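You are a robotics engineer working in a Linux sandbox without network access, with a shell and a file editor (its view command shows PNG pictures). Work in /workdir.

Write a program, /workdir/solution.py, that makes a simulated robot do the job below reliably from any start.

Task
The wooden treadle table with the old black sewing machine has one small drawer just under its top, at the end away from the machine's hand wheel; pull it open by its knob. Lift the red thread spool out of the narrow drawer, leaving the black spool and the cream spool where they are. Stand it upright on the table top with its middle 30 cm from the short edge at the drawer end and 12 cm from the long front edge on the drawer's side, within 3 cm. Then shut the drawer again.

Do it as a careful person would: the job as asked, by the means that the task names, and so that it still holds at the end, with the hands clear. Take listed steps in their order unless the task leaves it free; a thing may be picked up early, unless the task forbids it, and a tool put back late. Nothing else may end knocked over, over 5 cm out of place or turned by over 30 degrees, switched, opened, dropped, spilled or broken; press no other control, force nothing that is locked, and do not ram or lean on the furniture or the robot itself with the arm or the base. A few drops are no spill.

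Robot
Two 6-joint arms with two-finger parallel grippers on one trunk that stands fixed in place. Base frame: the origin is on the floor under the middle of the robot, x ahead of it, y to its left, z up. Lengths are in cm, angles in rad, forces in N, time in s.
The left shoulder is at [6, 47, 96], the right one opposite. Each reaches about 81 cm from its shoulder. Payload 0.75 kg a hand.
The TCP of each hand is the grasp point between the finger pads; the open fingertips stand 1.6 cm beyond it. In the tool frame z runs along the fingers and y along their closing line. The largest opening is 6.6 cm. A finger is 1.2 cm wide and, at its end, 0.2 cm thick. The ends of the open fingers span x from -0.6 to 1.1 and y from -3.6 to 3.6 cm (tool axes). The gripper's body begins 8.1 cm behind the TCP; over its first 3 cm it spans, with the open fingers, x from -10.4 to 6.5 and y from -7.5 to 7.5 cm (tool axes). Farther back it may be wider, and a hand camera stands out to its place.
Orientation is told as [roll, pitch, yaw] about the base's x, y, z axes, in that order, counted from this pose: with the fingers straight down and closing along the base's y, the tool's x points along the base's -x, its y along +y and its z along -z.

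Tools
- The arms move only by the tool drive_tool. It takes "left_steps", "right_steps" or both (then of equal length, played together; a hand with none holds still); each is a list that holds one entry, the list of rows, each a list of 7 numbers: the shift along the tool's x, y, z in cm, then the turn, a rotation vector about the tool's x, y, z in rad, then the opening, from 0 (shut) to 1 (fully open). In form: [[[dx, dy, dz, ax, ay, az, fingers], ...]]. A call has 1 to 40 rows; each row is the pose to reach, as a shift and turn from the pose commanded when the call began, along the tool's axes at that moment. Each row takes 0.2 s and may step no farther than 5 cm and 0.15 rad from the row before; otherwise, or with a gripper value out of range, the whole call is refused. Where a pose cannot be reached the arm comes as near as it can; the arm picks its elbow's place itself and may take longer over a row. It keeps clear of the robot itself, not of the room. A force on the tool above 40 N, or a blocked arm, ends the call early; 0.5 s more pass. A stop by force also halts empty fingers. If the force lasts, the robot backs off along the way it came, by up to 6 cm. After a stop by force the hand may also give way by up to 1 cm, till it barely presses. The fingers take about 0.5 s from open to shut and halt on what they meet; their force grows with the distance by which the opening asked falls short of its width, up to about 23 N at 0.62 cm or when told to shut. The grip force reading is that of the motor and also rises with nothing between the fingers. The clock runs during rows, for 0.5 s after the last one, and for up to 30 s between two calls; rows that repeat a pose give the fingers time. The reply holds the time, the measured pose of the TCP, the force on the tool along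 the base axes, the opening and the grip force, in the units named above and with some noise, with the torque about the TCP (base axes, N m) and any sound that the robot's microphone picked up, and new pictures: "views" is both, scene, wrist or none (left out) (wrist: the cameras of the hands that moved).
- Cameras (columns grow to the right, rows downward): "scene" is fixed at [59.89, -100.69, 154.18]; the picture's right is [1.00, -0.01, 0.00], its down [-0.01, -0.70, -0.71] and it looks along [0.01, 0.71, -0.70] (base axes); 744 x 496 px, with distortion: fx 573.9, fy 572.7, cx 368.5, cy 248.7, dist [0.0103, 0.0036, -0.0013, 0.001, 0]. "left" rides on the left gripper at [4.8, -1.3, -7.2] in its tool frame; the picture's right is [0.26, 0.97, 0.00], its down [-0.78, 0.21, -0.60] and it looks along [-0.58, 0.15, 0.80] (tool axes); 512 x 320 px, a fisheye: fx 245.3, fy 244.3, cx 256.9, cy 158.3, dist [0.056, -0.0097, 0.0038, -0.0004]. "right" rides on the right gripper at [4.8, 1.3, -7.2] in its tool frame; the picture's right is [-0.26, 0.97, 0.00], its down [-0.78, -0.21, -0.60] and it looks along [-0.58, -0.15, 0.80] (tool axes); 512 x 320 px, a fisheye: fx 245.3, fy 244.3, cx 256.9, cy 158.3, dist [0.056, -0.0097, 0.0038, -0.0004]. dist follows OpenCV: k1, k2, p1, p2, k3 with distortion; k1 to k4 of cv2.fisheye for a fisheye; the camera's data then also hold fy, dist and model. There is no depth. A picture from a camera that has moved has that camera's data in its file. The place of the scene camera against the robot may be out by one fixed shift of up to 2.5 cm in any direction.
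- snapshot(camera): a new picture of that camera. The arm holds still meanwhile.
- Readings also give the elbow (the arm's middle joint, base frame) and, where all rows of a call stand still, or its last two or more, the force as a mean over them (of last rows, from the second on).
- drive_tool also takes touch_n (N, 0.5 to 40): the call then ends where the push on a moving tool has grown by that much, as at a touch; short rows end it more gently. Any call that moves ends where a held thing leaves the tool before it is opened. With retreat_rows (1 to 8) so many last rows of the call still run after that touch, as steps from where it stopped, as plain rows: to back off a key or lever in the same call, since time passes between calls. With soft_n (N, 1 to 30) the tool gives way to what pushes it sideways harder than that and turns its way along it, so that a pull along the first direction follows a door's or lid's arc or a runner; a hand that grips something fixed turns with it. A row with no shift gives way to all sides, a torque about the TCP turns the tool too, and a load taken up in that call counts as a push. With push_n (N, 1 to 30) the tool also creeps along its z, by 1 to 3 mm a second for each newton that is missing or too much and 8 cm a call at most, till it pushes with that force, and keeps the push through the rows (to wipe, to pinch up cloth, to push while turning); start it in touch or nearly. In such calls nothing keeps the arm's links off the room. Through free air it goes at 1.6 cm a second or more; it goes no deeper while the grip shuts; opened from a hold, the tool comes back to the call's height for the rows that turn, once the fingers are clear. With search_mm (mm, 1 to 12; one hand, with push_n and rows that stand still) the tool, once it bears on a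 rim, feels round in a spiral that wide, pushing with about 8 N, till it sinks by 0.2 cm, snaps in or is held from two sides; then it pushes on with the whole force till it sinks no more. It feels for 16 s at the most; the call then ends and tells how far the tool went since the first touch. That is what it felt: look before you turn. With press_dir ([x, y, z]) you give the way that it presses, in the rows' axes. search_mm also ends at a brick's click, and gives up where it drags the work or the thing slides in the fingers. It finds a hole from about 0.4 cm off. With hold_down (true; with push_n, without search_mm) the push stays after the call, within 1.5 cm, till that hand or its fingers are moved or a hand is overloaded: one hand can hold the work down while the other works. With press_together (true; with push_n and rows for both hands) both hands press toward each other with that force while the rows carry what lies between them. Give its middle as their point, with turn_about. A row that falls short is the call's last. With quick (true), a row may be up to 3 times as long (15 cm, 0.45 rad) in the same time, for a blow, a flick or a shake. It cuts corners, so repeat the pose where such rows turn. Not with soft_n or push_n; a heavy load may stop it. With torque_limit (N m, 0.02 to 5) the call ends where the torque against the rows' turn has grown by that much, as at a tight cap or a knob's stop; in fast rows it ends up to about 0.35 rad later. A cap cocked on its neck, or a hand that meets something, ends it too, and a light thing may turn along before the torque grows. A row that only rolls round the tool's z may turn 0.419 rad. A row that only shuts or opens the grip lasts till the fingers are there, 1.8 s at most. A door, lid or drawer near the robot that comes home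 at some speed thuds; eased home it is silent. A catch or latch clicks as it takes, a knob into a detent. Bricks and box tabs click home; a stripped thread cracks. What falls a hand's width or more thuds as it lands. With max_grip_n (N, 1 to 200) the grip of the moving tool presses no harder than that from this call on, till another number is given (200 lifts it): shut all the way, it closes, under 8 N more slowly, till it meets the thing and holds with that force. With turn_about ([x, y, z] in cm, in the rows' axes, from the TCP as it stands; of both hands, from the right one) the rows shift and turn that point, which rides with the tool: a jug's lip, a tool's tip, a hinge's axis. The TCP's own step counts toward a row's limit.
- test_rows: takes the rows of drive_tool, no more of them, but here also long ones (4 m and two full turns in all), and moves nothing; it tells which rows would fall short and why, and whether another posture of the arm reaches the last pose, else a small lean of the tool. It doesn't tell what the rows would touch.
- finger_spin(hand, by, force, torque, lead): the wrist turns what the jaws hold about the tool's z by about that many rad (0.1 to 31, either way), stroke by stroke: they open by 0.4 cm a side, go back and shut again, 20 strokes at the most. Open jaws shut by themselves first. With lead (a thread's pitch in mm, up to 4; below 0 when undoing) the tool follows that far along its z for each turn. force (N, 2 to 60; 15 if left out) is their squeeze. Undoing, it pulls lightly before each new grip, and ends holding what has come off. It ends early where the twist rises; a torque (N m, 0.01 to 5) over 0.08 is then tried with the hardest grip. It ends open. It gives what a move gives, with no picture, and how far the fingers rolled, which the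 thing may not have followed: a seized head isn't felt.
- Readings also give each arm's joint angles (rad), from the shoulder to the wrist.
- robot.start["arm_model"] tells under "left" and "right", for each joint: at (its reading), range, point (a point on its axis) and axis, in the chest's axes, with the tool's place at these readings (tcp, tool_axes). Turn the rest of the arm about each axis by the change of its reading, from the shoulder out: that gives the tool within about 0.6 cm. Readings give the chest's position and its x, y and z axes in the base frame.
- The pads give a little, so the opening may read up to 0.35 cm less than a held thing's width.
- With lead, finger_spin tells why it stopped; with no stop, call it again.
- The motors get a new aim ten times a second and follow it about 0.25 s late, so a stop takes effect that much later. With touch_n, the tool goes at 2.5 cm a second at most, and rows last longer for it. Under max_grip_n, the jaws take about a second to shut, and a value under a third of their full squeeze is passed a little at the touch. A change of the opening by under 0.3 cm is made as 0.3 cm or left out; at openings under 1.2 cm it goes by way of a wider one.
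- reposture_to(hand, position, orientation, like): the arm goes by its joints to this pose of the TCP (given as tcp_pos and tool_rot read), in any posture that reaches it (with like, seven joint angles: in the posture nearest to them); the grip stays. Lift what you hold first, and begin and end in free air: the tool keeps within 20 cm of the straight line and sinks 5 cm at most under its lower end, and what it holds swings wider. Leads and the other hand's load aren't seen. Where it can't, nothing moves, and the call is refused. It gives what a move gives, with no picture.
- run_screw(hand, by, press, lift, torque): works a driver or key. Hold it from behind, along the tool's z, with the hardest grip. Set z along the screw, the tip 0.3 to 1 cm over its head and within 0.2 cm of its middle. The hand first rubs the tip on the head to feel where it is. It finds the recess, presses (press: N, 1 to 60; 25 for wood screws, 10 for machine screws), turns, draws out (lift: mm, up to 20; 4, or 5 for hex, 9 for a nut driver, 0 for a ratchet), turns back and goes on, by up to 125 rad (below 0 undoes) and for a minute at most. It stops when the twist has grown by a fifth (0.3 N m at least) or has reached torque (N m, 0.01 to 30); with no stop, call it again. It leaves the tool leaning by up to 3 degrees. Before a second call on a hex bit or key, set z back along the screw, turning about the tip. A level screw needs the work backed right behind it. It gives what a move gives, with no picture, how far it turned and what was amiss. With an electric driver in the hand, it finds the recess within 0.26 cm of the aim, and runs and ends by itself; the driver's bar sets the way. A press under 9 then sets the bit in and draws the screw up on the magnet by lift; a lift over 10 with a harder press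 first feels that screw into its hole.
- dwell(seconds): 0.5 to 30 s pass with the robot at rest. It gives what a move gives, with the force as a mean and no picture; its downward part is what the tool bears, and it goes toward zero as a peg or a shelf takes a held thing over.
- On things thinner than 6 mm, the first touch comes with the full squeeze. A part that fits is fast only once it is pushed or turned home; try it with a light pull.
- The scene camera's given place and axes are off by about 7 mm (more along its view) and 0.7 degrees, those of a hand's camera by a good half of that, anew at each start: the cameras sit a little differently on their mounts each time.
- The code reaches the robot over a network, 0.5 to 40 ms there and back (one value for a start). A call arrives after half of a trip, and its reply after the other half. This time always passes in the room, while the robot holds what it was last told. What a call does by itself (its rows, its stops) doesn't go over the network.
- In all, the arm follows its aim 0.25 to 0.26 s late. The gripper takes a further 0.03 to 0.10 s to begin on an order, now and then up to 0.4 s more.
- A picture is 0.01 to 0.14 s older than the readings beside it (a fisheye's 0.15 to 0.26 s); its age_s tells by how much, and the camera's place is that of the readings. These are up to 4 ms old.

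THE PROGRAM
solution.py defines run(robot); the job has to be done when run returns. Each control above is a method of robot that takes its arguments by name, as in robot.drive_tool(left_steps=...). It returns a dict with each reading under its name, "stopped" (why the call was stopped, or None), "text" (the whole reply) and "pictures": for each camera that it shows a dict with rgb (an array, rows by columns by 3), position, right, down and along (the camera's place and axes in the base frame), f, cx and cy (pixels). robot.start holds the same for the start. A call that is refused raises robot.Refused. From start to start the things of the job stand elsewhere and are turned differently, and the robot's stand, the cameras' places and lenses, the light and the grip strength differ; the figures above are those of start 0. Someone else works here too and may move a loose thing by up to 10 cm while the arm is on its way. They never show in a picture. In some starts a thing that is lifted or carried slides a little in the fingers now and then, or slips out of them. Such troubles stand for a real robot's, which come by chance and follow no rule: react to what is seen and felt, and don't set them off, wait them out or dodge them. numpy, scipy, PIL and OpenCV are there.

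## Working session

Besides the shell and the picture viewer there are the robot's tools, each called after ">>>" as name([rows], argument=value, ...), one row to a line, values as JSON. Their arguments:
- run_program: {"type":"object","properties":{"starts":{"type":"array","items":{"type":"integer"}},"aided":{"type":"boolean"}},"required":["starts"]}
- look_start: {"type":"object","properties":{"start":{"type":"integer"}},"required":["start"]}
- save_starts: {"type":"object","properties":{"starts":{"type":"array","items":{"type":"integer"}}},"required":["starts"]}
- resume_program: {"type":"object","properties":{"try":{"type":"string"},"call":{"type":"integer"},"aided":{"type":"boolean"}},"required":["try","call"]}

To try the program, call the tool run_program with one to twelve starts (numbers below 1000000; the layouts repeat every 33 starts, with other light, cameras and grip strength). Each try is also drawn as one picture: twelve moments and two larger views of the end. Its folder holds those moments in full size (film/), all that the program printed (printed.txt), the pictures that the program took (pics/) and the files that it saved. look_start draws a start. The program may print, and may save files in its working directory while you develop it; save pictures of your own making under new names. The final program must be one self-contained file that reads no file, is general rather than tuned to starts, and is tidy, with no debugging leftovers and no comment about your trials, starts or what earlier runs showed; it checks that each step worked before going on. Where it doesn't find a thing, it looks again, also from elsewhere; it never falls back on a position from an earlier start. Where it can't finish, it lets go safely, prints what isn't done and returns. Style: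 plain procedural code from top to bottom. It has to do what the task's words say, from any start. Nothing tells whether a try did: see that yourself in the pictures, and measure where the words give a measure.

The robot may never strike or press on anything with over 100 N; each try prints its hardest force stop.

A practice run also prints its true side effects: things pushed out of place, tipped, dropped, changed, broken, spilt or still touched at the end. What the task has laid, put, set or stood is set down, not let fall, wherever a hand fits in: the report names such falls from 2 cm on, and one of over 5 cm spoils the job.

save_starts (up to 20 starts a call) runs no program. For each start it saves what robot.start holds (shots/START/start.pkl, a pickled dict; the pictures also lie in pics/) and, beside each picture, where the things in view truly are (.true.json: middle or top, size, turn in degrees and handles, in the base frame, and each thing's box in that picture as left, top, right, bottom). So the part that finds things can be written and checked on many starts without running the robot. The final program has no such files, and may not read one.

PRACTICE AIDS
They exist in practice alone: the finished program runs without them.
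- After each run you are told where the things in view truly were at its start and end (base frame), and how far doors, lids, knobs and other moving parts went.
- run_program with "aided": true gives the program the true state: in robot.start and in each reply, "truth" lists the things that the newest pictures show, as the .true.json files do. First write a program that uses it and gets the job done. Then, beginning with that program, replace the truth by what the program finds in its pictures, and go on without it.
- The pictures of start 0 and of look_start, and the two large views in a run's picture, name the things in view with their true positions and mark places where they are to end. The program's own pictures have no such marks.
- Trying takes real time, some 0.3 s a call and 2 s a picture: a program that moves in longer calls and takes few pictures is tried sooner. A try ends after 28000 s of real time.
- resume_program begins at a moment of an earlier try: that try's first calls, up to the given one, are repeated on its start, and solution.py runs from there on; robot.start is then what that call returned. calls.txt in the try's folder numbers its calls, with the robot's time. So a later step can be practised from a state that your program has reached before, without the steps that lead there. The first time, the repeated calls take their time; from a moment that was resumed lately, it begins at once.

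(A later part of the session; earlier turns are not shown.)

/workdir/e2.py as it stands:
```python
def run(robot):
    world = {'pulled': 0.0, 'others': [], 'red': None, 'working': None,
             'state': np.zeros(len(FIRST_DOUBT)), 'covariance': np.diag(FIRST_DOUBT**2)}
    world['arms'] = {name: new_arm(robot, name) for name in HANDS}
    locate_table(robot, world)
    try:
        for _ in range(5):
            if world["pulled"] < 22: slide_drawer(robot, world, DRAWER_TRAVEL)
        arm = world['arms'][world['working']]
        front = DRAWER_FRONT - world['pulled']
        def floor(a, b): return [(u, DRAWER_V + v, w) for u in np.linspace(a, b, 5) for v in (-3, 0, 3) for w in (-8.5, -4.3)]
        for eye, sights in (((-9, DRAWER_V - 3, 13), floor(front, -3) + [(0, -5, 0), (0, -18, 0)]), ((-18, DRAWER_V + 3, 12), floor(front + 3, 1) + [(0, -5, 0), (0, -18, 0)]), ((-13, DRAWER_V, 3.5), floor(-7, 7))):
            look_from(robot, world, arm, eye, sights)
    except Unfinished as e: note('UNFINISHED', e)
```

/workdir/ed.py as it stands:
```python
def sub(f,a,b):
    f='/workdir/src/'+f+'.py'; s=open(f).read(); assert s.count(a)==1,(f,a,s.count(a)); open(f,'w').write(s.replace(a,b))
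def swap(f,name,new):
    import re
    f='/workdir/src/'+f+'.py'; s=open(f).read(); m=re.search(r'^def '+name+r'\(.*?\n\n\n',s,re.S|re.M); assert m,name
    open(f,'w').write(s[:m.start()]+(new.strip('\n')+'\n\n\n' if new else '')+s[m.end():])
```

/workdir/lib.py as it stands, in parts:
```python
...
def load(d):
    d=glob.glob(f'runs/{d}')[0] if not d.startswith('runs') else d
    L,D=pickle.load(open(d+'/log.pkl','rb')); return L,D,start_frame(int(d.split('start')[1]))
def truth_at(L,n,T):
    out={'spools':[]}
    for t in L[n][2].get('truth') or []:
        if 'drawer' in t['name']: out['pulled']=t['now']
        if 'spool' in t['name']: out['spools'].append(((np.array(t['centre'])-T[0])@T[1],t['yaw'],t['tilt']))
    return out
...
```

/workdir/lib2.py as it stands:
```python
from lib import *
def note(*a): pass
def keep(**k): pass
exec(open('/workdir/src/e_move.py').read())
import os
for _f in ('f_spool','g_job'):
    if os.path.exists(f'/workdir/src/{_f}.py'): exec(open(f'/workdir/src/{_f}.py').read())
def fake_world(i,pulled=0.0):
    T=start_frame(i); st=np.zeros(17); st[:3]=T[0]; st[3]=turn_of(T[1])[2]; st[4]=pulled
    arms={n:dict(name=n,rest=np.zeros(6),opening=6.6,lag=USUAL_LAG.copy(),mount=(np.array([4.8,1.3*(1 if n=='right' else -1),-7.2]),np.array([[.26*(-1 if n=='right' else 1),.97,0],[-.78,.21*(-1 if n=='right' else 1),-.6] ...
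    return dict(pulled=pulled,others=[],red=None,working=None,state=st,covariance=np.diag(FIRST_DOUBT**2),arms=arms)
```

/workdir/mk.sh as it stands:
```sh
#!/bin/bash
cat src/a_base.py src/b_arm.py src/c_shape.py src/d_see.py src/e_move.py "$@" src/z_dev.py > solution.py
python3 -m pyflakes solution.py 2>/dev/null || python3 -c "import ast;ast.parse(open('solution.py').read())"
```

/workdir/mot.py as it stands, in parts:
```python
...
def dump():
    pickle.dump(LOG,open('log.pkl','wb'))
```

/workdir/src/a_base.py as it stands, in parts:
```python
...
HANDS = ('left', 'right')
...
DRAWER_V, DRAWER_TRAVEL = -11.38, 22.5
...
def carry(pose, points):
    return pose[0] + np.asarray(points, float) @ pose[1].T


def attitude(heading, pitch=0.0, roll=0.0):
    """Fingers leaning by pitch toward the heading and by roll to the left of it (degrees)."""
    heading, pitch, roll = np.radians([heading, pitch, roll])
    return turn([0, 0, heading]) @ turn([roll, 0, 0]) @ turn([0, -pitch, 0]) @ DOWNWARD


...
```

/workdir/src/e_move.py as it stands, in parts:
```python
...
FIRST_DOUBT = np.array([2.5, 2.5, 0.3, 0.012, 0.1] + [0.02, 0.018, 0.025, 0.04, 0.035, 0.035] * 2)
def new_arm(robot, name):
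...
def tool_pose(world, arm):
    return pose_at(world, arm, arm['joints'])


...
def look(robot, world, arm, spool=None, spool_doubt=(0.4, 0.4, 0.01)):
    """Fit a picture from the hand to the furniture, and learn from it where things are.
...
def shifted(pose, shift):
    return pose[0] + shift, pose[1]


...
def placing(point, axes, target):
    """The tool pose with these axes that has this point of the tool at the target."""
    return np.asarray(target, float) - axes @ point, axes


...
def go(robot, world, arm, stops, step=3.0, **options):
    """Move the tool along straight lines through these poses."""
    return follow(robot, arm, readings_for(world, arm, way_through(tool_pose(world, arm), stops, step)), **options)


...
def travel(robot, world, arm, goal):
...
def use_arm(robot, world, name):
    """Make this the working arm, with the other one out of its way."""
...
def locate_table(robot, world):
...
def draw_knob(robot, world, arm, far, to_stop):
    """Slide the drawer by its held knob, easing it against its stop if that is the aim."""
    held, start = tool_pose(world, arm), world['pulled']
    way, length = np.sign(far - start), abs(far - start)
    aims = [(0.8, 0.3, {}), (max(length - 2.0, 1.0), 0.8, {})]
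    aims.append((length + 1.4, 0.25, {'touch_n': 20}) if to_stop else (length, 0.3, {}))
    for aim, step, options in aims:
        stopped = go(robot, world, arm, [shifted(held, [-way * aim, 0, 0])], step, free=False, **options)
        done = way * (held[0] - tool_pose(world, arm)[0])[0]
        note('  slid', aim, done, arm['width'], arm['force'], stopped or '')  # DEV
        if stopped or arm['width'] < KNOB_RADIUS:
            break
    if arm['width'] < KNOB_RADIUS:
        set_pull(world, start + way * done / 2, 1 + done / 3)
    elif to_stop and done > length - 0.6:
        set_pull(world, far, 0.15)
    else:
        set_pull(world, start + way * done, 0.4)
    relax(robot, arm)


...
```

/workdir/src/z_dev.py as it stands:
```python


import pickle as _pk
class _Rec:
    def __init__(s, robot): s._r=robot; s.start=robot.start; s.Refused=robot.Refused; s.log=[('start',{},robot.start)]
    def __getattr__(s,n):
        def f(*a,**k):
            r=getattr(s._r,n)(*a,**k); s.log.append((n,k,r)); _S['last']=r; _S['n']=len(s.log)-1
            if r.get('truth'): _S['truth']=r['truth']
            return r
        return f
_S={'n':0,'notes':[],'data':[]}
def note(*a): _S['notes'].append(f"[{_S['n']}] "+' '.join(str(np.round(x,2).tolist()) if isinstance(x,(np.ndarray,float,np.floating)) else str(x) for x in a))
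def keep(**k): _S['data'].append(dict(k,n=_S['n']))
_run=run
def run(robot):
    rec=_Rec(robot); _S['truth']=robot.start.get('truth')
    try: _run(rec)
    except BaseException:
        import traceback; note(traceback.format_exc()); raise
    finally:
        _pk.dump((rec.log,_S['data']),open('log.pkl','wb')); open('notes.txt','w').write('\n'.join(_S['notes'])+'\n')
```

>>> run_program(starts=[12,17,19,21,22,23,24,25,26,27,28,29], aided=true)

```text
start 12: the program ran to its end; ended at 100 s after 57 calls; force stops 0; side effects: old spool was dragged, not carried; picture: runs/014_start12/film.png
truly, at the start (base frame, cm): treadle table drawer middle [59.1, 5.8, 68.4], slid to 0.0 (shut 0.0, open 22.5); treadle table top top [75.5, -16.5, 76.0], turned -70.0 degrees
truly, at the end (base frame, cm): treadle table drawer middle [38.0, -1.9, 68.4], slid to 22.5 (shut 0.0, open 22.5); thread spool middle [50.3, 5.7, 69.2], turned -115.0 degrees; treadle table top top [75.5, -16.5, 76.0], turned -70.0 degrees; thread spool middle [40.3, -3.8, 69.2], turned -90.0 degrees; thread spool middle [51.6, 0.3, 69.2], turned -90.0 degrees
truly, parts that move: treadle table drawer slides from 0 (shut) to 225 (open) mm: 0 at the start, 0 to 225 on the way, 225 at the end

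start 17: the program ran to its end; ended at 110 s after 60 calls; force stops 0; side effects: old spool was dragged, not carried; picture: runs/014_start17/film.png
truly, at the start (base frame, cm): treadle table drawer middle [59.1, 10.8, 68.4], slid to 0.0 (shut 0.0, open 22.5); treadle table top top [75.5, -11.5, 76.0], turned -70.0 degrees
truly, at the end (base frame, cm): treadle table drawer middle [38.0, 3.1, 68.4], slid to 22.5 (shut 0.0, open 22.5); thread spool middle [47.9, 8.4, 69.2], turned 107.0 degrees; treadle table top top [75.5, -11.5, 76.0], turned -70.0 degrees; thread spool middle [40.4, 5.3, 69.2], turned -90.0 degrees; thread spool middle [29.4, 1.3, 69.2], turned -88.0 degrees
truly, parts that move: treadle table drawer slides from 0 (shut) to 225 (open) mm: 0 at the start, 0 to 225 on the way, 225 at the end

start 19: the program ran to its end; ended at 79 s after 40 calls; force stops 0; side effects: old spool was dragged, not carried; picture: runs/014_start19/film.png
truly, at the start (base frame, cm): treadle table drawer middle [59.1, 5.8, 68.4], slid to 0.0 (shut 0.0, open 22.5); treadle table top top [75.5, -16.5, 76.0], turned -70.0 degrees
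truly, at the end (base frame, cm): treadle table drawer middle [38.0, -1.9, 68.4], slid to 22.5 (shut 0.0, open 22.5); thread spool middle [42.4, 2.8, 69.2], turned 66.0 degrees; treadle table top top [75.5, -16.5, 76.0], turned -70.0 degrees; thread spool middle [38.2, -3.8, 69.2], turned -90.0 degrees; thread spool middle [49.5, 0.3, 69.2], turned -90.0 degrees
truly, parts that move: treadle table drawer slides from 0 (shut) to 225 (open) mm: 0 at the start, 0 to 225 on the way, 225 at the end

start 21: the program ran to its end; ended at 61 s after 30 calls; force stops 0; side effects: old spool was dragged, not carried; picture: runs/014_start21/film.png
truly, at the start (base frame, cm): treadle table drawer middle [67.2, 4.7, 68.4], slid to 0.0 (shut 0.0, open 22.5); treadle table top top [62.9, -22.6, 76.0], turned -115.0 degrees
truly, at the end (base frame, cm): treadle table drawer middle [46.8, 14.3, 68.4], slid to 22.5 (shut 0.0, open 22.5); thread spool middle [38.9, 17.7, 69.2], turned 147.0 degrees; treadle table top top [62.9, -22.6, 76.0], turned -115.0 degrees; thread spool middle [45.2, 13.0, 69.2], turned -135.0 degrees; thread spool middle [56.1, 8.0, 69.2], turned -135.0 degrees; old sewing machine hand wheel middle [64.0, -47.6, 89.2], turned to -0.0 degrees (shut 0.0, open 360.0)
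truly, parts that move: treadle table drawer slides from 0 (shut) to 225 (open) mm: 0 at the start, 0 to 225 on the way, 225 at the end; old sewing machine hand wheel turns from 0 (shut) to 360 (open) degrees: -0 at the start, -0 to -0 on the way, -0 at the end

start 22: the program ran to its end; ended at 101 s after 57 calls; force stops 0; side effects: old spool was dragged, not carried; picture: runs/014_start22/film.png
truly, at the start (base frame, cm): treadle table drawer middle [59.1, 5.8, 68.4], slid to 0.0 (shut 0.0, open 22.5); treadle table top top [75.5, -16.5, 76.0], turned -70.0 degrees
truly, at the end (base frame, cm): treadle table drawer middle [38.0, -1.9, 68.4], slid to 22.5 (shut 0.0, open 22.5); thread spool middle [50.9, 5.1, 69.2], turned 75.0 degrees; treadle table top top [75.5, -16.5, 76.0], turned -70.0 degrees; thread spool middle [37.1, -3.8, 69.2], turned -90.0 degrees; thread spool middle [48.3, 0.3, 69.2], turned -90.0 degrees
truly, parts that move: treadle table drawer slides from 0 (shut) to 225 (open) mm: 0 at the start, 0 to 225 on the way, 225 at the end

start 23: the program ran to its end; ended at 78 s after 42 calls; force stops 0; side effects: old spool was dragged, not carried; picture: runs/014_start23/film.png
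truly, at the start (base frame, cm): treadle table drawer middle [60.1, -2.3, 68.4], slid to 0.0 (shut 0.0, open 22.5); treadle table top top [55.9, -29.7, 76.0], turned -115.0 degrees; old sewing machine hand wheel middle [56.9, -54.6, 89.2], turned to -0.0 degrees (shut 0.0, open 360.0)
truly, at the end (base frame, cm): treadle table drawer middle [39.7, 7.2, 68.4], slid to 22.5 (shut 0.0, open 22.5); thread spool middle [50.2, 0.0, 69.2], turned 73.0 degrees; treadle table top top [55.9, -29.7, 76.0], turned -115.0 degrees; thread spool middle [47.7, 6.7, 69.2], turned -134.0 degrees; thread spool middle [36.8, 11.8, 69.2], turned -134.0 degrees; old sewing machine hand wheel middle [56.9, -54.6, 89.2], turned to -0.0 degrees (shut 0.0, open 360.0)
truly, parts that move: treadle table drawer slides from 0 (shut) to 225 (open) mm: 0 at the start, 0 to 225 on the way, 225 at the end; old sewing machine hand wheel turns from 0 (shut) to 360 (open) degrees: -0 at the start, -0 to -0 on the way, -0 at the end

start 24: the program ran to its end; ended at 60 s after 27 calls; force stops 0; side effects: old spool was dragged, not carried; picture: runs/014_start24/film.png
truly, at the start (base frame, cm): treadle table drawer middle [67.2, 4.7, 68.4], slid to 0.0 (shut 0.0, open 22.5); treadle table top top [62.9, -22.6, 76.0], turned -115.0 degrees
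truly, at the end (base frame, cm): treadle table drawer middle [46.8, 14.3, 68.4], slid to 22.5 (shut 0.0, open 22.5); thread spool middle [43.3, 14.1, 69.2], turned -107.0 degrees; treadle table top top [62.9, -22.6, 76.0], turned -115.0 degrees; thread spool middle [50.5, 13.5, 69.2], turned -135.0 degrees; thread spool middle [39.6, 18.6, 69.2], turned -135.0 degrees; old sewing machine hand wheel middle [64.0, -47.6, 89.2], turned to -0.0 degrees (shut 0.0, open 360.0)
truly, parts that move: treadle table drawer slides from 0 (shut) to 225 (open) mm: 0 at the start, 0 to 225 on the way, 225 at the end; old sewing machine hand wheel turns from 0 (shut) to 360 (open) degrees: -0 at the start, -0 to -0 on the way, -0 at the end

start 25: the program ran to its end; ended at 79 s after 41 calls; force stops 1, the hardest at 40 N; side effects: old spool was dragged, not carried; picture: runs/014_start25/film.png
truly, at the start (base frame, cm): treadle table drawer middle [60.1, -2.3, 68.4], slid to 0.0 (shut 0.0, open 22.5); treadle table top top [55.9, -29.7, 76.0], turned -115.0 degrees
truly, at the end (base frame, cm): treadle table drawer middle [39.7, 7.2, 68.4], slid to 22.5 (shut 0.0, open 22.5); thread spool middle [34.8, 9.0, 69.2], turned 27.0 degrees; treadle table top top [55.9, -29.7, 76.0], turned -115.0 degrees; thread spool middle [40.6, 3.6, 69.2], turned -135.0 degrees; thread spool middle [51.5, -1.5, 69.2], turned -135.0 degrees; old sewing machine hand wheel middle [56.9, -54.6, 89.2], turned to -0.0 degrees (shut 0.0, open 360.0)
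truly, parts that move: treadle table drawer slides from 0 (shut) to 225 (open) mm: 0 at the start, 0 to 225 on the way, 225 at the end; old sewing machine hand wheel turns from 0 (shut) to 360 (open) degrees: -0 at the start, -0 to -0 on the way, -0 at the end

start 26: the program ran to its end; ended at 84 s after 40 calls; force stops 0; side effects: old spool was dragged, not carried; picture: runs/014_start26/film.png
truly, at the start (base frame, cm): treadle table drawer middle [60.1, -2.3, 68.4], slid to 0.0 (shut 0.0, open 22.5); treadle table top top [55.9, -29.7, 76.0], turned -115.0 degrees
truly, at the end (base frame, cm): treadle table drawer middle [39.7, 7.2, 68.4], slid to 22.5 (shut 0.0, open 22.5); thread spool middle [36.2, 9.4, 69.2], turned 45.0 degrees; treadle table top top [55.9, -29.7, 76.0], turned -115.0 degrees; thread spool middle [43.3, 2.5, 69.2], turned -132.0 degrees; thread spool middle [32.3, 7.6, 69.2], turned -132.0 degrees; old sewing machine hand wheel middle [56.9, -54.6, 89.2], turned to -0.0 degrees (shut 0.0, open 360.0)
truly, parts that move: treadle table drawer slides from 0 (shut) to 225 (open) mm: 0 at the start, 0 to 225 on the way, 225 at the end; old sewing machine hand wheel turns from 0 (shut) to 360 (open) degrees: -0 at the start, -0 to -0 on the way, -0 at the end

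start 27: the program ran to its end; ended at 78 s after 41 calls; force stops 0; side effects: old spool was dragged, not carried; picture: runs/014_start27/film.png
truly, at the start (base frame, cm): treadle table drawer middle [59.1, 5.8, 68.4], slid to 0.0 (shut 0.0, open 22.5); treadle table top top [75.5, -16.5, 76.0], turned -70.0 degrees
truly, at the end (base frame, cm): treadle table drawer middle [38.0, -1.9, 68.4], slid to 22.5 (shut 0.0, open 22.5); thread spool middle [32.6, -3.3, 69.2], turned -85.0 degrees; treadle table top top [75.5, -16.5, 76.0], turned -70.0 degrees; thread spool middle [38.9, -3.8, 69.2], turned -90.0 degrees; thread spool middle [50.1, 0.3, 69.2], turned -90.0 degrees
truly, parts that move: treadle table drawer slides from 0 (shut) to 225 (open) mm: 0 at the start, 0 to 225 on the way, 225 at the end

start 28: the program ran to its end; ended at 85 s after 43 calls; force stops 0; side effects: old spool was dragged, not carried; picture: runs/014_start28/film.png
truly, at the start (base frame, cm): treadle table drawer middle [59.1, 5.8, 68.4], slid to 0.0 (shut 0.0, open 22.5); treadle table top top [75.5, -16.5, 76.0], turned -70.0 degrees
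truly, at the end (base frame, cm): treadle table drawer middle [38.0, -1.9, 68.4], slid to 22.5 (shut 0.0, open 22.5); thread spool middle [49.1, 0.3, 69.2], turned 43.0 degrees; treadle table top top [75.5, -16.5, 76.0], turned -70.0 degrees; thread spool middle [43.9, -2.7, 69.2], turned -90.0 degrees; thread spool middle [32.6, -6.8, 69.2], turned -90.0 degrees
truly, parts that move: treadle table drawer slides from 0 (shut) to 225 (open) mm: 0 at the start, 0 to 225 on the way, 225 at the end

start 29: the program ran to its end; ended at 81 s after 42 calls; force stops 1, the hardest at 40 N; side effects: old spool was dragged, not carried; picture: runs/014_start29/film.png
truly, at the start (base frame, cm): treadle table drawer middle [67.2, 4.7, 68.4], slid to 0.0 (shut 0.0, open 22.5); treadle table top top [62.9, -22.6, 76.0], turned -115.0 degrees; old sewing machine hand wheel middle [64.0, -47.6, 89.2], turned to -0.0 degrees (shut 0.0, open 360.0)
truly, at the end (base frame, cm): treadle table drawer middle [46.8, 14.3, 68.4], slid to 22.5 (shut 0.0, open 22.5); thread spool middle [48.6, 16.6, 69.2], turned -34.0 degrees; treadle table top top [62.9, -22.6, 76.0], turned -115.0 degrees; thread spool middle [44.1, 14.2, 69.2], turned -135.0 degrees; thread spool middle [55.0, 9.1, 69.2], turned -135.0 degrees; old sewing machine hand wheel middle [64.0, -47.6, 89.2], turned to -0.0 degrees (shut 0.0, open 360.0)
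truly, parts that move: treadle table drawer slides from 0 (shut) to 225 (open) mm: 0 at the start, 0 to 225 on the way, 225 at the end; old sewing machine hand wheel turns from 0 (shut) to 360 (open) degrees: -0 at the start, -0 to -0 on the way, -0 at the end
```

```bash
cd /workdir && grep -h -A0 "slid" runs/014_start25/notes.txt runs/014_start29/notes.txt runs/014_start21/notes.txt runs/014_start26/notes.txt | cut -c1-130; cat > p4.py <<'E'
from ed import *
sub('e_move',"""    aims = [(0.8, 0.3, {}), (max(length - 2.0, 1.0), 0.8, {})]
    aims.append((length + 1.4, 0.25, {'touch_n': 20}) if to_stop else (length, 0.3, {}))
    for aim, step, options in aims:
        stopped = go(robot, world, arm, [shifted(held, [-way * aim, 0, 0])], step, free=False, **options)
        done = way * (held[0] - tool_pose(world, arm)[0])[0]
""","""    behind = 0.0
    for aim, step in ((0.8, 0.3), (max(length - 2.0, 1.0), 0.8), (length + 0.4 * to_stop, 0.25)):
        aim += behind
        stopped = go(robot, world, arm, [shifted(held, [-way * aim, 0, 0])], step, free=False)
        done = way * (held[0] - tool_pose(world, arm)[0])[0]
        behind = np.clip(aim - done, 0, 1)
""")
E
python3 p4.py && ./mk.sh e2.py
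```

```text
[2] slide plan left 12.5 (40, 0, 0.98)
--
[7] slide plan left 10.02 (40, 0, 1.01)
--
[15]   slid 0.8 0.61 1.95 [12.5, -15.0, -5.6] 
[16]   slid 7.96 7.73 1.92 [12.3, -13.7, -7.1] 
[17]   slid 9.96 9.73 1.92 [12.0, -14.1, -6.7] 
--
[22] slide plan left 22.5 (20, -54, 2.05)
[22] slide plan left 22.5 (20, -54, 2.05)
--
[28]   slid 0.8 0.57 2.08 [13.7, -13.1, -17.6] 
[29]   slid 10.64 10.4 2.08 [9.2, -12.9, -22.2] 
[30]   slid 14.04 12.99 2.11 [-2.7, 1.5, 0.8] stopped in row 16 (left hand): the force on the tool passed its limit at 40 N (the r
--
[2] slide plan left 22.5 (50, -36, 0.89)
--
[7] slide plan left 17.48 (45, 9, 1.02)
--
[15]   slid 0.8 0.63 1.98 [16.2, -11.3, -10.4] 
[16]   slid 15.57 15.15 1.98 [12.9, -8.8, -11.1] 
[17]   slid 17.57 17.15 1.94 [11.2, -7.1, -5.9] 
--
[22] slide plan left 22.5 (25, -27, 2.22)
[22] slide plan left 22.5 (25, -27, 2.22)
--
[29]   slid 0.8 0.48 2.05 [14.4, -10.5, -15.1] 
[30]   slid 3.67 3.4 2.05 [13.3, -9.4, -19.1] 
[31]   slid 7.07 5.59 2.05 [1.6, -1.0, -4.9] stopped in row 14 (left hand): the force on the tool passed its limit at 40 N (the re
--
[2] slide plan left 22.5 (50, -45, 0.89)
--
[7] slide plan left 22.5 (50, -45, 0.91)
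--
[16]   slid 0.8 0.72 1.96 [17.5, -10.7, -6.8] 
[17]   slid 20.45 19.88 1.95 [13.7, -7.3, -0.3] 
[18]   slid 23.85 22.58 1.94 [-1.7, -0.3, 0.3] stopped in row 17 (left hand): the force on the tool changed by as much as was aske
--
[2] slide plan left 10.0 (45, 0, 1.38)
--
[7] slide plan left 7.52 (45, 0, 1.14)
--
[13]   slid 0.8 0.62 1.96 [13.1, -14.1, -11.2] 
[14]   slid 5.46 5.3 1.93 [12.1, -13.2, -11.1] 
[15]   slid 7.46 7.19 1.93 [12.5, -12.6, -12.1] 
--
[20] slide plan left 22.5 (25, -63, 1.37)
[20] slide plan left 22.5 (25, -63, 1.37)
--
[27]   slid 0.8 0.58 2.13 [14.1, -12.6, -19.1] 
[28]   slid 13.25 12.68 2.13 [10.6, -10.5, -0.4] 
[29]   slid 16.65 15.7 2.13 [14.3, -17.7, -4.2] 
```

>>> run_program(starts=[0,1,2,3,4,5,6,8,9,10,11,14], aided=true)

```text
start 0: the program ran to its end; ended at 97 s after 56 calls; force stops 0; side effects: old spool was dragged, not carried; picture: runs/015_start0/film.png
truly, at the start (base frame, cm): treadle table drawer middle [59.1, 5.8, 68.4], slid to 0.0 (shut 0.0, open 22.5); treadle table top top [75.5, -16.5, 76.0], turned -70.0 degrees
truly, at the end (base frame, cm): treadle table drawer middle [38.0, -1.9, 68.4], slid to 22.5 (shut 0.0, open 22.5); thread spool middle [46.2, 3.6, 69.2], turned -152.0 degrees; treadle table top top [75.5, -16.5, 76.0], turned -70.0 degrees; thread spool middle [41.2, -3.8, 69.2], turned -90.0 degrees; thread spool middle [52.4, 0.3, 69.2], turned -90.0 degrees
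truly, parts that move: treadle table drawer slides from 0 (shut) to 225 (open) mm: 0 at the start, 0 to 225 on the way, 225 at the end

start 1: the program ran to its end; ended at 83 s after 42 calls; force stops 0; side effects: old spool was dragged, not carried; picture: runs/015_start1/film.png
truly, at the start (base frame, cm): treadle table drawer middle [59.1, 5.9, 68.4], slid to 0.0 (shut 0.0, open 22.5); treadle table top top [75.5, -16.5, 76.0], turned -70.0 degrees
truly, at the end (base frame, cm): treadle table drawer middle [38.0, -1.8, 68.4], slid to 22.5 (shut 0.0, open 22.5); thread spool middle [47.8, -1.3, 69.2], turned -4.0 degrees; treadle table top top [75.5, -16.5, 76.0], turned -70.0 degrees; thread spool middle [40.5, 0.3, 69.2], turned -90.0 degrees; thread spool middle [29.3, -3.7, 69.2], turned -89.0 degrees
truly, parts that move: treadle table drawer slides from 0 (shut) to 225 (open) mm: 0 at the start, 0 to 225 on the way, 225 at the end

start 2: the program ran to its end; ended at 58 s after 31 calls; force stops 0; side effects: old spool was dragged, not carried; picture: runs/015_start2/film.png
truly, at the start (base frame, cm): treadle table drawer middle [67.2, 4.7, 68.4], slid to 0.0 (shut 0.0, open 22.5); treadle table top top [62.9, -22.6, 76.0], turned -115.0 degrees
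truly, at the end (base frame, cm): treadle table drawer middle [46.8, 14.3, 68.4], slid to 22.5 (shut 0.0, open 22.5); thread spool middle [47.7, 15.5, 69.2], turned 59.0 degrees; treadle table top top [62.9, -22.6, 76.0], turned -115.0 degrees; thread spool middle [54.5, 13.5, 69.2], turned -135.0 degrees; thread spool middle [43.6, 18.6, 69.2], turned -135.0 degrees; old sewing machine hand wheel middle [64.0, -47.6, 89.2], turned to -0.0 degrees (shut 0.0, open 360.0)
truly, parts that move: treadle table drawer slides from 0 (shut) to 225 (open) mm: 0 at the start, 0 to 225 on the way, 225 at the end; old sewing machine hand wheel turns from 0 (shut) to 360 (open) degrees: -0 at the start, -0 to -0 on the way, -0 at the end

start 3: the program ran to its end; ended at 82 s after 46 calls; force stops 0; side effects: old spool was dragged, not carried; picture: runs/015_start3/film.png
truly, at the start (base frame, cm): treadle table drawer middle [59.1, 5.8, 68.4], slid to 0.0 (shut 0.0, open 22.5); treadle table top top [75.5, -16.5, 76.0], turned -70.0 degrees
truly, at the end (base frame, cm): treadle table drawer middle [38.0, -1.9, 68.4], slid to 22.5 (shut 0.0, open 22.5); thread spool middle [34.7, -5.3, 69.2], turned 33.0 degrees; treadle table top top [75.5, -16.5, 76.0], turned -70.0 degrees; thread spool middle [41.5, -3.6, 69.2], turned -89.0 degrees; thread spool middle [52.8, 0.5, 69.2], turned -88.0 degrees
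truly, parts that move: treadle table drawer slides from 0 (shut) to 225 (open) mm: 0 at the start, 0 to 225 on the way, 225 at the end

start 4: the program ran to its end; ended at 80 s after 41 calls; force stops 0; side effects: old spool was dragged, not carried; picture: runs/015_start4/film.png
truly, at the start (base frame, cm): treadle table drawer middle [60.1, -2.3, 68.4], slid to 0.0 (shut 0.0, open 22.5); treadle table top top [55.9, -29.7, 76.0], turned -115.0 degrees; old sewing machine hand wheel middle [56.9, -54.6, 89.2], turned to -0.0 degrees (shut 0.0, open 360.0)
truly, at the end (base frame, cm): treadle table drawer middle [39.7, 7.2, 68.4], slid to 22.5 (shut 0.0, open 22.5); thread spool middle [53.8, 3.8, 69.2], turned 47.0 degrees; treadle table top top [55.9, -29.7, 76.0], turned -115.0 degrees; thread spool middle [39.5, 4.6, 69.2], turned -135.0 degrees; thread spool middle [50.4, -0.5, 69.2], turned -135.0 degrees; old sewing machine hand wheel middle [56.9, -54.6, 89.2], turned to -0.0 degrees (shut 0.0, open 360.0)
truly, parts that move: treadle table drawer slides from 0 (shut) to 225 (open) mm: 0 at the start, 0 to 225 on the way, 225 at the end; old sewing machine hand wheel turns from 0 (shut) to 360 (open) degrees: -0 at the start, -0 to -0 on the way, -0 at the end

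start 5: the program ran to its end; ended at 80 s after 42 calls; force stops 0; side effects: old spool was dragged, not carried; picture: runs/015_start5/film.png
truly, at the start (base frame, cm): treadle table drawer middle [59.1, 5.9, 68.4], slid to 0.0 (shut 0.0, open 22.5); treadle table top top [75.5, -16.5, 76.0], turned -70.0 degrees
truly, at the end (base frame, cm): treadle table drawer middle [38.0, -1.8, 68.4], slid to 22.5 (shut 0.0, open 22.5); thread spool middle [39.5, -4.4, 69.2], turned 2.0 degrees; treadle table top top [75.5, -16.5, 76.0], turned -70.0 degrees; thread spool middle [41.0, 0.3, 69.2], turned -90.0 degrees; thread spool middle [29.7, -3.8, 69.2], turned -90.0 degrees
truly, parts that move: treadle table drawer slides from 0 (shut) to 225 (open) mm: 0 at the start, 0 to 225 on the way, 225 at the end

start 6: the program ran to its end; ended at 75 s after 45 calls; force stops 0; side effects: old spool was dragged, not carried; picture: runs/015_start6/film.png
truly, at the start (base frame, cm): treadle table drawer middle [59.1, 10.8, 68.4], slid to 0.0 (shut 0.0, open 22.5); treadle table top top [75.5, -11.5, 76.0], turned -70.0 degrees
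truly, at the end (base frame, cm): treadle table drawer middle [38.0, 3.1, 68.4], slid to 22.5 (shut 0.0, open 22.5); thread spool middle [28.8, 2.8, 69.2], turned 57.0 degrees; treadle table top top [75.5, -11.5, 76.0], turned -70.0 degrees; thread spool middle [35.8, 1.2, 69.2], turned -90.0 degrees; thread spool middle [47.1, 5.3, 69.2], turned -90.0 degrees
truly, parts that move: treadle table drawer slides from 0 (shut) to 225 (open) mm: 0 at the start, 0 to 225 on the way, 225 at the end

start 8: the program ran to its end; ended at 76 s after 39 calls; force stops 0; side effects: old spool was dragged, not carried; picture: runs/015_start8/film.png
truly, at the start (base frame, cm): treadle table drawer middle [60.1, -2.3, 68.4], slid to 0.0 (shut 0.0, open 22.5); treadle table top top [55.9, -29.7, 76.0], turned -115.0 degrees; old sewing machine hand wheel middle [56.9, -54.6, 89.2], turned to -0.0 degrees (shut 0.0, open 360.0)
truly, at the end (base frame, cm): treadle table drawer middle [39.8, 7.1, 68.4], slid to 22.34 (shut 0.0, open 22.5); thread spool middle [50.1, 3.6, 69.2], turned -115.0 degrees; treadle table top top [55.9, -29.7, 76.0], turned -115.0 degrees; thread spool middle [43.0, 7.0, 69.2], turned -135.0 degrees; thread spool middle [32.4, 11.9, 69.2], turned -133.0 degrees; old sewing machine hand wheel middle [56.9, -54.6, 89.2], turned to -0.0 degrees (shut 0.0, open 360.0)
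truly, parts that move: treadle table drawer slides from 0 (shut) to 225 (open) mm: 0 at the start, 0 to 223.4 on the way, 223.4 at the end; old sewing machine hand wheel turns from 0 (shut) to 360 (open) degrees: -0 at the start, -0 to -0 on the way, -0 at the end

start 9: the program ran to its end; ended at 79 s after 41 calls; force stops 0; side effects: old spool was dragged, not carried; picture: runs/015_start9/film.png
truly, at the start (base frame, cm): treadle table drawer middle [60.1, -2.3, 68.4], slid to 0.0 (shut 0.0, open 22.5); treadle table top top [55.9, -29.7, 76.0], turned -115.0 degrees
truly, at the end (base frame, cm): treadle table drawer middle [39.7, 7.2, 68.4], slid to 22.5 (shut 0.0, open 22.5); thread spool middle [43.2, 8.2, 69.2], turned -163.0 degrees; treadle table top top [55.9, -29.7, 76.0], turned -115.0 degrees; thread spool middle [40.2, 3.9, 69.2], turned -135.0 degrees; thread spool middle [51.1, -1.2, 69.2], turned -135.0 degrees; old sewing machine hand wheel middle [56.9, -54.6, 89.2], turned to -0.0 degrees (shut 0.0, open 360.0)
truly, parts that move: treadle table drawer slides from 0 (shut) to 225 (open) mm: 0 at the start, 0 to 225 on the way, 225 at the end; old sewing machine hand wheel turns from 0 (shut) to 360 (open) degrees: -0 at the start, -0 to -0 on the way, -0 at the end

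start 10: the program ran to its end; ended at 80 s after 45 calls; force stops 0; side effects: old spool was dragged, not carried; picture: runs/015_start10/film.png
truly, at the start (base frame, cm): treadle table drawer middle [59.1, 5.9, 68.4], slid to 0.0 (shut 0.0, open 22.5); treadle table top top [75.5, -16.5, 76.0], turned -70.0 degrees
truly, at the end (base frame, cm): treadle table drawer middle [38.0, -1.8, 68.4], slid to 22.5 (shut 0.0, open 22.5); thread spool middle [40.9, -0.5, 69.2], turned -51.0 degrees; treadle table top top [75.5, -16.5, 76.0], turned -70.0 degrees; thread spool middle [46.6, 0.3, 69.2], turned -90.0 degrees; thread spool middle [35.3, -3.8, 69.2], turned -90.0 degrees
truly, parts that move: treadle table drawer slides from 0 (shut) to 225 (open) mm: 0 at the start, 0 to 225 on the way, 225 at the end

start 11: the program ran to its end; ended at 93 s after 46 calls; force stops 0; side effects: old spool was dragged, not carried; picture: runs/015_start11/film.png
truly, at the start (base frame, cm): treadle table drawer middle [60.1, -9.4, 68.4], slid to 0.0 (shut 0.0, open 22.5); treadle table top top [55.9, -36.8, 76.0], turned -115.0 degrees; old sewing machine hand wheel middle [56.9, -61.7, 89.2], turned to -0.0 degrees (shut 0.0, open 360.0)
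truly, at the end (base frame, cm): treadle table drawer middle [39.7, 0.1, 68.4], slid to 22.5 (shut 0.0, open 22.5); thread spool middle [45.4, 0.1, 69.2], turned -130.0 degrees; treadle table top top [55.9, -36.8, 76.0], turned -115.0 degrees; thread spool middle [47.9, -5.0, 69.2], turned -135.0 degrees; thread spool middle [37.0, 0.0, 69.2], turned -135.0 degrees; old sewing machine hand wheel middle [56.9, -61.7, 89.2], turned to -0.0 degrees (shut 0.0, open 360.0)
truly, parts that move: treadle table drawer slides from 0 (shut) to 225 (open) mm: 0 at the start, 0 to 225 on the way, 225 at the end; old sewing machine hand wheel turns from 0 (shut) to 360 (open) degrees: -0 at the start, -0 to -0 on the way, -0 at the end

start 14: the program ran to its end; ended at 81 s after 42 calls; force stops 0; side effects: old spool was dragged, not carried; picture: runs/015_start14/film.png
truly, at the start (base frame, cm): treadle table drawer middle [60.1, -2.3, 68.4], slid to 0.0 (shut 0.0, open 22.5); treadle table top top [55.9, -29.7, 76.0], turned -115.0 degrees
truly, at the end (base frame, cm): treadle table drawer middle [39.7, 7.2, 68.4], slid to 22.5 (shut 0.0, open 22.5); thread spool middle [48.4, 3.8, 69.2], turned 177.0 degrees; treadle table top top [55.9, -29.7, 76.0], turned -115.0 degrees; thread spool middle [40.9, 3.5, 69.2], turned -133.0 degrees; thread spool middle [51.7, -1.6, 69.2], turned -134.0 degrees; old sewing machine hand wheel middle [56.9, -54.6, 89.2], turned to -0.0 degrees (shut 0.0, open 360.0)
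truly, parts that move: treadle table drawer slides from 0 (shut) to 225 (open) mm: 0 at the start, 0 to 225 on the way, 225 at the end; old sewing machine hand wheel turns from 0 (shut) to 360 (open) degrees: -0 at the start, -0 to -0 on the way, -0 at the end
```

>>> run_program(starts=[20,30,31,32], aided=true)

```text
start 20: the program ran to its end; ended at 55 s after 26 calls; force stops 0; side effects: old spool was dragged, not carried; picture: runs/016_start20/film.png
truly, at the start (base frame, cm): treadle table drawer middle [67.2, -51.8, 68.4], slid to 0.0 (shut 0.0, open 22.5); treadle table top top [62.9, -79.2, 76.0], turned -115.0 degrees
truly, at the end (base frame, cm): treadle table drawer middle [46.8, -42.3, 68.4], slid to 22.5 (shut 0.0, open 22.5); thread spool middle [40.0, -39.8, 69.2], turned 51.0 degrees; treadle table top top [62.9, -79.2, 76.0], turned -115.0 degrees; thread spool middle [44.4, -42.7, 69.2], turned -135.0 degrees; thread spool middle [55.3, -47.8, 69.2], turned -135.0 degrees
truly, parts that move: treadle table drawer slides from 0 (shut) to 225 (open) mm: 0 at the start, 0 to 225 on the way, 225 at the end

start 30: the program ran to its end; ended at 80 s after 41 calls; force stops 0; side effects: old spool was dragged, not carried; picture: runs/016_start30/film.png
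truly, at the start (base frame, cm): treadle table drawer middle [60.1, -2.3, 68.4], slid to 0.0 (shut 0.0, open 22.5); treadle table top top [55.9, -29.7, 76.0], turned -115.0 degrees; old sewing machine hand wheel middle [56.9, -54.6, 89.2], turned to -0.0 degrees (shut 0.0, open 360.0)
truly, at the end (base frame, cm): treadle table drawer middle [39.7, 7.2, 68.4], slid to 22.5 (shut 0.0, open 22.5); thread spool middle [43.9, 2.1, 69.2], turned 59.0 degrees; treadle table top top [55.9, -29.7, 76.0], turned -115.0 degrees; thread spool middle [47.3, 6.4, 69.2], turned -135.0 degrees; thread spool middle [36.4, 11.5, 69.2], turned -135.0 degrees; old sewing machine hand wheel middle [56.9, -54.6, 89.2], turned to -0.0 degrees (shut 0.0, open 360.0)
truly, parts that move: treadle table drawer slides from 0 (shut) to 225 (open) mm: 0 at the start, 0 to 225 on the way, 225 at the end; old sewing machine hand wheel turns from 0 (shut) to 360 (open) degrees: -0 at the start, -0 to -0 on the way, -0 at the end

start 31: the program ran to its end; ended at 141 s after 85 calls; force stops 2, the hardest at 40 N; side effects: old spool was dragged, not carried; picture: runs/016_start31/film.png
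truly, at the start (base frame, cm): treadle table drawer middle [59.1, 10.8, 68.4], slid to 0.0 (shut 0.0, open 22.5); treadle table top top [75.5, -11.5, 76.0], turned -70.0 degrees
truly, at the end (base frame, cm): treadle table drawer middle [38.0, 3.1, 68.4], slid to 22.5 (shut 0.0, open 22.5); thread spool middle [35.6, 1.2, 69.2], turned -157.0 degrees; treadle table top top [75.5, -11.5, 76.0], turned -70.0 degrees; thread spool middle [40.6, 5.3, 69.2], turned -90.0 degrees; thread spool middle [29.3, 1.2, 69.2], turned -90.0 degrees
truly, parts that move: treadle table drawer slides from 0 (shut) to 225 (open) mm: 0 at the start, 0 to 225 on the way, 225 at the end

start 32: the program ran to its end; ended at 79 s after 43 calls; force stops 1, the hardest at 40 N; side effects: old spool was dragged, not carried; picture: runs/016_start32/film.png
truly, at the start (base frame, cm): treadle table drawer middle [59.1, 5.9, 68.4], slid to 0.0 (shut 0.0, open 22.5); treadle table top top [75.5, -16.5, 76.0], turned -70.0 degrees
truly, at the end (base frame, cm): treadle table drawer middle [38.0, -1.8, 68.4], slid to 22.5 (shut 0.0, open 22.5); thread spool middle [40.9, -2.4, 69.2], turned -97.0 degrees; treadle table top top [75.5, -16.5, 76.0], turned -70.0 degrees; thread spool middle [44.0, 3.0, 69.2], turned -90.0 degrees; thread spool middle [32.7, -1.1, 69.2], turned -90.0 degrees
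truly, parts that move: treadle table drawer slides from 0 (shut) to 225 (open) mm: 0 at the start, 0 to 225 on the way, 225 at the end
```

```bash
cd /workdir && cat > q3.py <<'E'
from lib2 import *
S={}
for d in sorted(glob.glob('runs/01[3456]_start*')):
    i=int(d.split('start')[1]); L,D,T=load(d)
    ks=[k for k in D if k['kind']=='look'][-3:]
    sp=[]
    for k in ks:
        t=truth_at(L,k['n'],T)
        if len(t['spools'])>len(sp): sp=t['spools']; pulled=t['pulled']
    S[i]=dict(run=d,spools=[s[0] for s in sp],pulled=pulled,arm=ks[-1]['hand'],share=[round(k['share'],2) for k in ks],est=ks[-1]['pulled'])
for i in sorted(S,key=lambda i:S[i]['spools'][0][0]):
    s=S[i]; print(i,s['arm'][0],' '.join('(%.1f,%.1f)'%(p[0],p[1]-DRAWER_V) for p in s['spools']),s['pulled'],round(s['est'],2),*s['share'])
pickle.dump(S,open('survey.pkl','wb'))
E
python3 q3.py; grep -h "slid\|STOP" runs/016_start31/notes.txt runs/016_start32/notes.txt | cut -c1-150
```

```text
6 r (-17.0,2.8) (-11.0,-1.1) (1.1,-1.1) 22.5 22.54 0.83 0.9 0.89
21 l (-16.8,-0.2) (-9.1,-1.8) (2.9,-1.8) 22.5 22.55 0.87 0.85 0.86
20 r (-15.4,-0.6) (-10.2,-1.4) (1.8,-1.4) 22.5 22.51 0.79 0.91 0.86
27 r (-13.8,0.5) (-8.0,-2.2) (3.9,-2.1) 22.5 22.54 0.85 0.88 0.84
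25 l (-13.5,-0.5) (-5.9,-2.9) (6.1,-2.9) 22.5 22.49 0.91 0.94 0.93
3 r (-12.5,-2.1) (-5.5,-2.9) (6.5,-2.9) 22.5 22.5 0.81 0.76 0.8
26 l (-12.4,0.5) (-3.0,-2.8) (-15.2,-2.8) 22.5 22.52 0.91 0.98 0.91
18 l (-11.4,1.9) (-2.8,-3.0) (-14.8,-3.0) 22.34 22.39 0.74 0.95 0.8
7 r (-11.4,-0.7) (-5.2,-2.9) (6.8,-2.9) 21.88 22.15 0.77 0.89 0.91
24 l (-11.3,-1.6) (-4.5,0.9) (-16.5,0.9) 22.5 22.52 0.88 0.96 0.88
31 r (-11.2,-1.0) (-5.0,1.1) (-17.1,1.1) 22.5 21.9 0.82 0.89 0.9
2 l (-7.9,1.5) (-0.9,2.5) (-12.9,2.6) 22.5 22.55 0.9 0.93 0.84
5 r (-7.7,-2.9) (-4.7,1.0) (-16.7,1.0) 22.5 22.54 0.81 0.82 0.78
29 l (-7.5,2.9) (-10.6,-1.2) (1.4,-1.2) 22.5 22.47 0.92 0.9 0.57
13 r (-6.6,-2.9) (-11.2,-1.0) (0.9,-1.1) 22.5 22.53 0.85 0.86 0.92
32 r (-5.7,-1.5) (-13.0,2.5) (-0.9,2.5) 22.5 22.53 0.83 0.89 0.86
15 l (-5.6,2.0) (-6.6,-2.7) (5.4,-2.7) 22.5 22.51 0.87 0.96 0.89
9 l (-5.5,2.4) (-6.4,-2.8) (5.6,-2.8) 22.5 22.57 0.92 0.93 0.89
10 r (-5.0,0.2) (-11.4,-0.9) (0.6,-0.9) 22.5 22.57 0.81 0.82 0.83
11 l (-3.1,2.4) (-10.7,-1.3) (1.3,-1.2) 22.5 22.53 0.88 0.93 0.85
19 r (-2.5,2.8) (-8.7,-1.9) (3.3,-1.9) 22.5 22.58 0.84 0.87 0.83
30 l (-2.3,-2.9) (-1.1,2.5) (-13.1,2.5) 22.5 22.52 0.93 0.95 0.89
14 l (1.0,0.6) (-5.6,-2.9) (6.3,-2.9) 22.5 22.41 0.91 0.87 0.75
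1 r (1.2,-2.9) (-5.1,1.1) (-17.0,1.2) 22.5 22.55 0.85 0.84 0.86
0 r (1.3,2.3) (-5.9,-3.0) (6.0,-2.9) 22.5 22.57 0.87 0.88 0.87
8 l (2.7,1.1) (-5.2,1.2) (-16.9,1.2) 22.34 22.42 0.89 0.92 0.91
17 r (2.9,1.5) (-5.2,1.2) (-16.9,1.2) 22.5 22.51 0.8 0.92 0.84
28 r (2.9,-1.8) (-3.0,-2.8) (-15.0,-2.8) 22.5 22.57 0.83 0.85 0.83
23 l (4.3,-2.1) (-12.8,2.9) (-0.8,2.9) 22.5 22.54 0.92 0.85 0.87
16 r (5.2,2.5) (-12.8,2.9) (-0.8,2.9) 22.5 22.57 0.82 0.86 0.9
12 r (5.9,2.9) (-6.7,-2.6) (5.3,-2.7) 22.5 22.57 0.82 0.85 0.92
4 l (5.9,2.9) (-7.4,-2.5) (4.7,-2.5) 22.5 22.49 0.9 0.89 0.86
22 r (6.3,2.1) (-9.7,-1.6) (2.2,-1.5) 22.5 22.54 0.85 0.87 0.89
[2] slide plan left 7.5 (45, -18, 0.97)
[7] slide plan left 4.82 (45, 0, 0.89)
[17]   slid 0.8 0.21 2.11 [17.3, -21.9, -12.8] 
[18]   slid 3.68 2.87 2.11 [16.0, -17.6, -12.0] 
[19]   slid 5.9 5.2 2.09 [13.4, -13.8, -11.4] 
[24] slide plan left 14.57 (15, 0, 1.24)
[24] slide plan left 14.57 (15, 0, 1.24)
[30]   slid 0.8 0.17 2.11 [19.4, -21.3, -14.4] 
[31]   slid 8.77 7.76 2.11 [14.8, -16.9, -14.8] 
[32]   slid 11.14 10.06 2.11 [15.4, -22.2, -14.2] 
[37] slide plan right 22.5 (15, 72, 0.82)
[42] slide plan right 20.75 (20, 63, 1.18)
[48]   slid 0.8 0.34 2.11 [11.6, 15.1, -14.5] 
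[49]   slid 4.56 4.22 2.11 [11.9, 15.0, -14.5] 
[50]   slid 6.44 5.97 2.11 [10.2, 15.7, -13.8] 
[55] slide plan right 22.5 (15, 72, 0.82)
[55] slide plan right 22.5 (15, 72, 0.82)
[61]   slid 0.8 0.29 2.14 [9.4, 14.7, -18.2] 
[62]   slid 1.51 0.92 2.14 [11.1, 13.0, -18.9] 
[63]   slid 2.92 1.23 2.14 [-0.8, 0.9, 0.0] stopped in row 9 (right hand): the force on the tool passed its limit at 40 N (the readings are from after
[68] slide plan right 22.5 (20, 72, 0.84)
[68] slide plan right 22.5 (20, 72, 0.84)
[74]   slid 0.8 -0.02 2.11 [-1.9, 3.3, -3.2] stopped in row 4 (right hand): the force on the tool passed its limit at 40 N (the readings are from afte
[2] slide plan right 7.5 (45, 0, 1.38)
[7] slide plan right 10.02 (40, 0, 1.02)
[16]   slid 0.8 0.47 2.07 [15.3, 21.9, -12.8] 
[17]   slid 8.3 8.11 2.07 [13.8, 18.8, -14.5] 
[18]   slid 10.17 9.8 2.07 [13.0, 18.2, -14.8] 
[23] slide plan right 22.5 (20, 63, 1.25)
[23] slide plan right 22.5 (20, 63, 1.25)
[30]   slid 0.8 0.31 2.12 [15.6, 15.6, -19.3] 
[31]   slid 11.2 10.5 2.12 [12.7, 11.7, -22.2] 
[32]   slid 13.81 12.81 2.12 [-2.3, 1.7, -2.7] stopped in row 15 (right hand): the force on the tool passed its limit at 40 N (the readings are from a
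```

```bash
cd /workdir && cat > e4.py <<'E'
def run(robot):
    world = {'pulled': 0.0, 'others': [], 'red': None, 'working': None,
             'state': np.zeros(len(FIRST_DOUBT)), 'covariance': np.diag(FIRST_DOUBT**2)}
    world['arms'] = {name: new_arm(robot, name) for name in HANDS}
    locate_table(robot, world)
    arm = use_arm(robot, world, 'right')
    for heading, half in ((0, 0), (90, 3.3), (170, 0)):
        axes = attitude(heading)
        travel(robot, world, arm, placing(np.array([0, 0, 1.6]), axes, (-4.5 - half, -22, 3)))
        look(robot, world, arm)
        out = []
        for depth in (1.0, 2, 3, 4, 5, 6, 7, 8):
            go(robot, world, arm, [placing(np.array([0, 0, 1.6]), axes, (-3.8 - half, -22, -depth))], 1.0)
            u = -3.8
            while u < 1.5:
                u += 0.35
                st = go(robot, world, arm, [placing(np.array([0, 0, 1.6]), axes, (u - half, -22, -depth))], 1.0, free=False)
                tip = carry(tool_pose(world, arm), [0, 0, 1.6])
                if st or u - half - tip[0] > 0.45: break
            out.append((-tip[2], -tip[0] - half, u - half - tip[0]))
            go(robot, world, arm, [placing(np.array([0, 0, 1.6]), axes, (-3.8 - half, -22, -depth))], 1.0)
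        note('PROFILE', heading, np.array(out).T)
        go(robot, world, arm, [placing(np.array([0, 0, 1.6]), axes, (-4.5 - half, -22, 3))], 1.0)
E
./mk.sh e4.py
```

```text
(no output)
```

>>> run_program(starts=[20], aided=true)

```text
start 20: the program ran to its end; ended at 260 s after 242 calls; force stops 5, the hardest at 40 N; side effects: none; picture: runs/017_start20/film.png
truly, at the start (base frame, cm): treadle table drawer middle [67.2, -51.8, 68.4], slid to 0.0 (shut 0.0, open 22.5); treadle table top top [62.9, -79.2, 76.0], turned -115.0 degrees
truly, at the end (base frame, cm): treadle table drawer middle [67.2, -51.8, 68.4], slid to 0.0 (shut 0.0, open 22.5); treadle table top top [62.9, -79.2, 76.0], turned -115.0 degrees
truly, parts that move: treadle table drawer slides from 0 (shut) to 225 (open) mm: 0 at the start, 0 to 0 on the way, 0 at the end
```

```bash
cd /workdir && cut -c1-260 runs/017_start20/notes.txt | tail -14
```

```text
[3] path right [-10.46, -13.69, 15.53] lack 0.0 rows 15
[5] look right x [-0.06, 1.83, 0.3, 1.49, -1.14, 1.88, 0.02, 0.0, 0.0, 0.0] share 0.77 sd [0.34, 0.56, 0.3] pulled 0.02 chi 1.45
[5] vantage [-13.0, -8.0, 18.0] seen 0.95 ease 5.6 swing 0.29 z [0.06, -0.3, -0.95]
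[5] path right [-8.61, -7.79, 11.09] lack 0.0 rows 8
[7] look right x [0.15, 0.33, -0.2, -0.43, -0.07, 0.09, 0.03, 0.0, 0.0, 0.0] share 0.76 sd [0.17, 0.26, 0.25] pulled 0.05 chi 1.06
[7] path right [-4.5, -22.0, 4.6] lack 0.0 rows 13
[9] look right x [-0.07, -0.08, -0.08, -0.11, -0.07, -0.06, -0.0, 0.0, 0.0, 0.0] share 0.44999998807907104 sd [0.3, 0.24, 0.24] pulled 0.05 chi 0.15
[86] PROFILE 0 [[1.07, 1.97, 2.97, 4.07, 5.0, 5.93, 7.09, 8.11], [0.45, 0.8, 1.24, 1.64, 2.04, 2.31, 2.59, 2.62], [0.5, 0.5, 0.59, 0.64, 0.69, 0.61, 0.54, 0.57]]
[87] path right [-7.8, -22.0, 4.6] lack 0.0 rows 16
[89] look right x [0.06, 0.02, -0.05, 0.02, 0.25, -0.13, 0.0, 0.0, 0.0, 0.0] share 0.81 sd [0.21, 0.27, 0.19] pulled 0.05 chi 0.19
[169] PROFILE 90 [[0.93, 2.04, 2.93, 3.92, 4.77, 6.03, 7.01, 7.95], [0.28, 0.84, 1.17, 1.64, 1.99, 2.19, 2.36, 2.37], [0.68, 0.54, 0.52, 0.64, 0.64, 0.49, 0.66, 0.67]]
[170] path right [-4.5, -22.0, 4.6] lack 0.0 rows 15
[172] look right x [0.33, 0.01, -0.01, 0.1, -0.22, -0.14, -0.01, 0.0, 0.0, 0.0] share 0.699999988079071 sd [0.14, 0.32, 0.3] pulled 0.04 chi 1.43
[241] PROFILE 170 [[1.08, 1.97, 2.98, 3.98, 5.07, 6.06, 7.13, 8.11], [1.07, 1.25, 1.55, 1.82, 2.02, 2.96, 3.09, 3.06], [0.77, 0.6, 0.55, 0.47, 0.67, 0.56, 0.69, 0.66]]
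```

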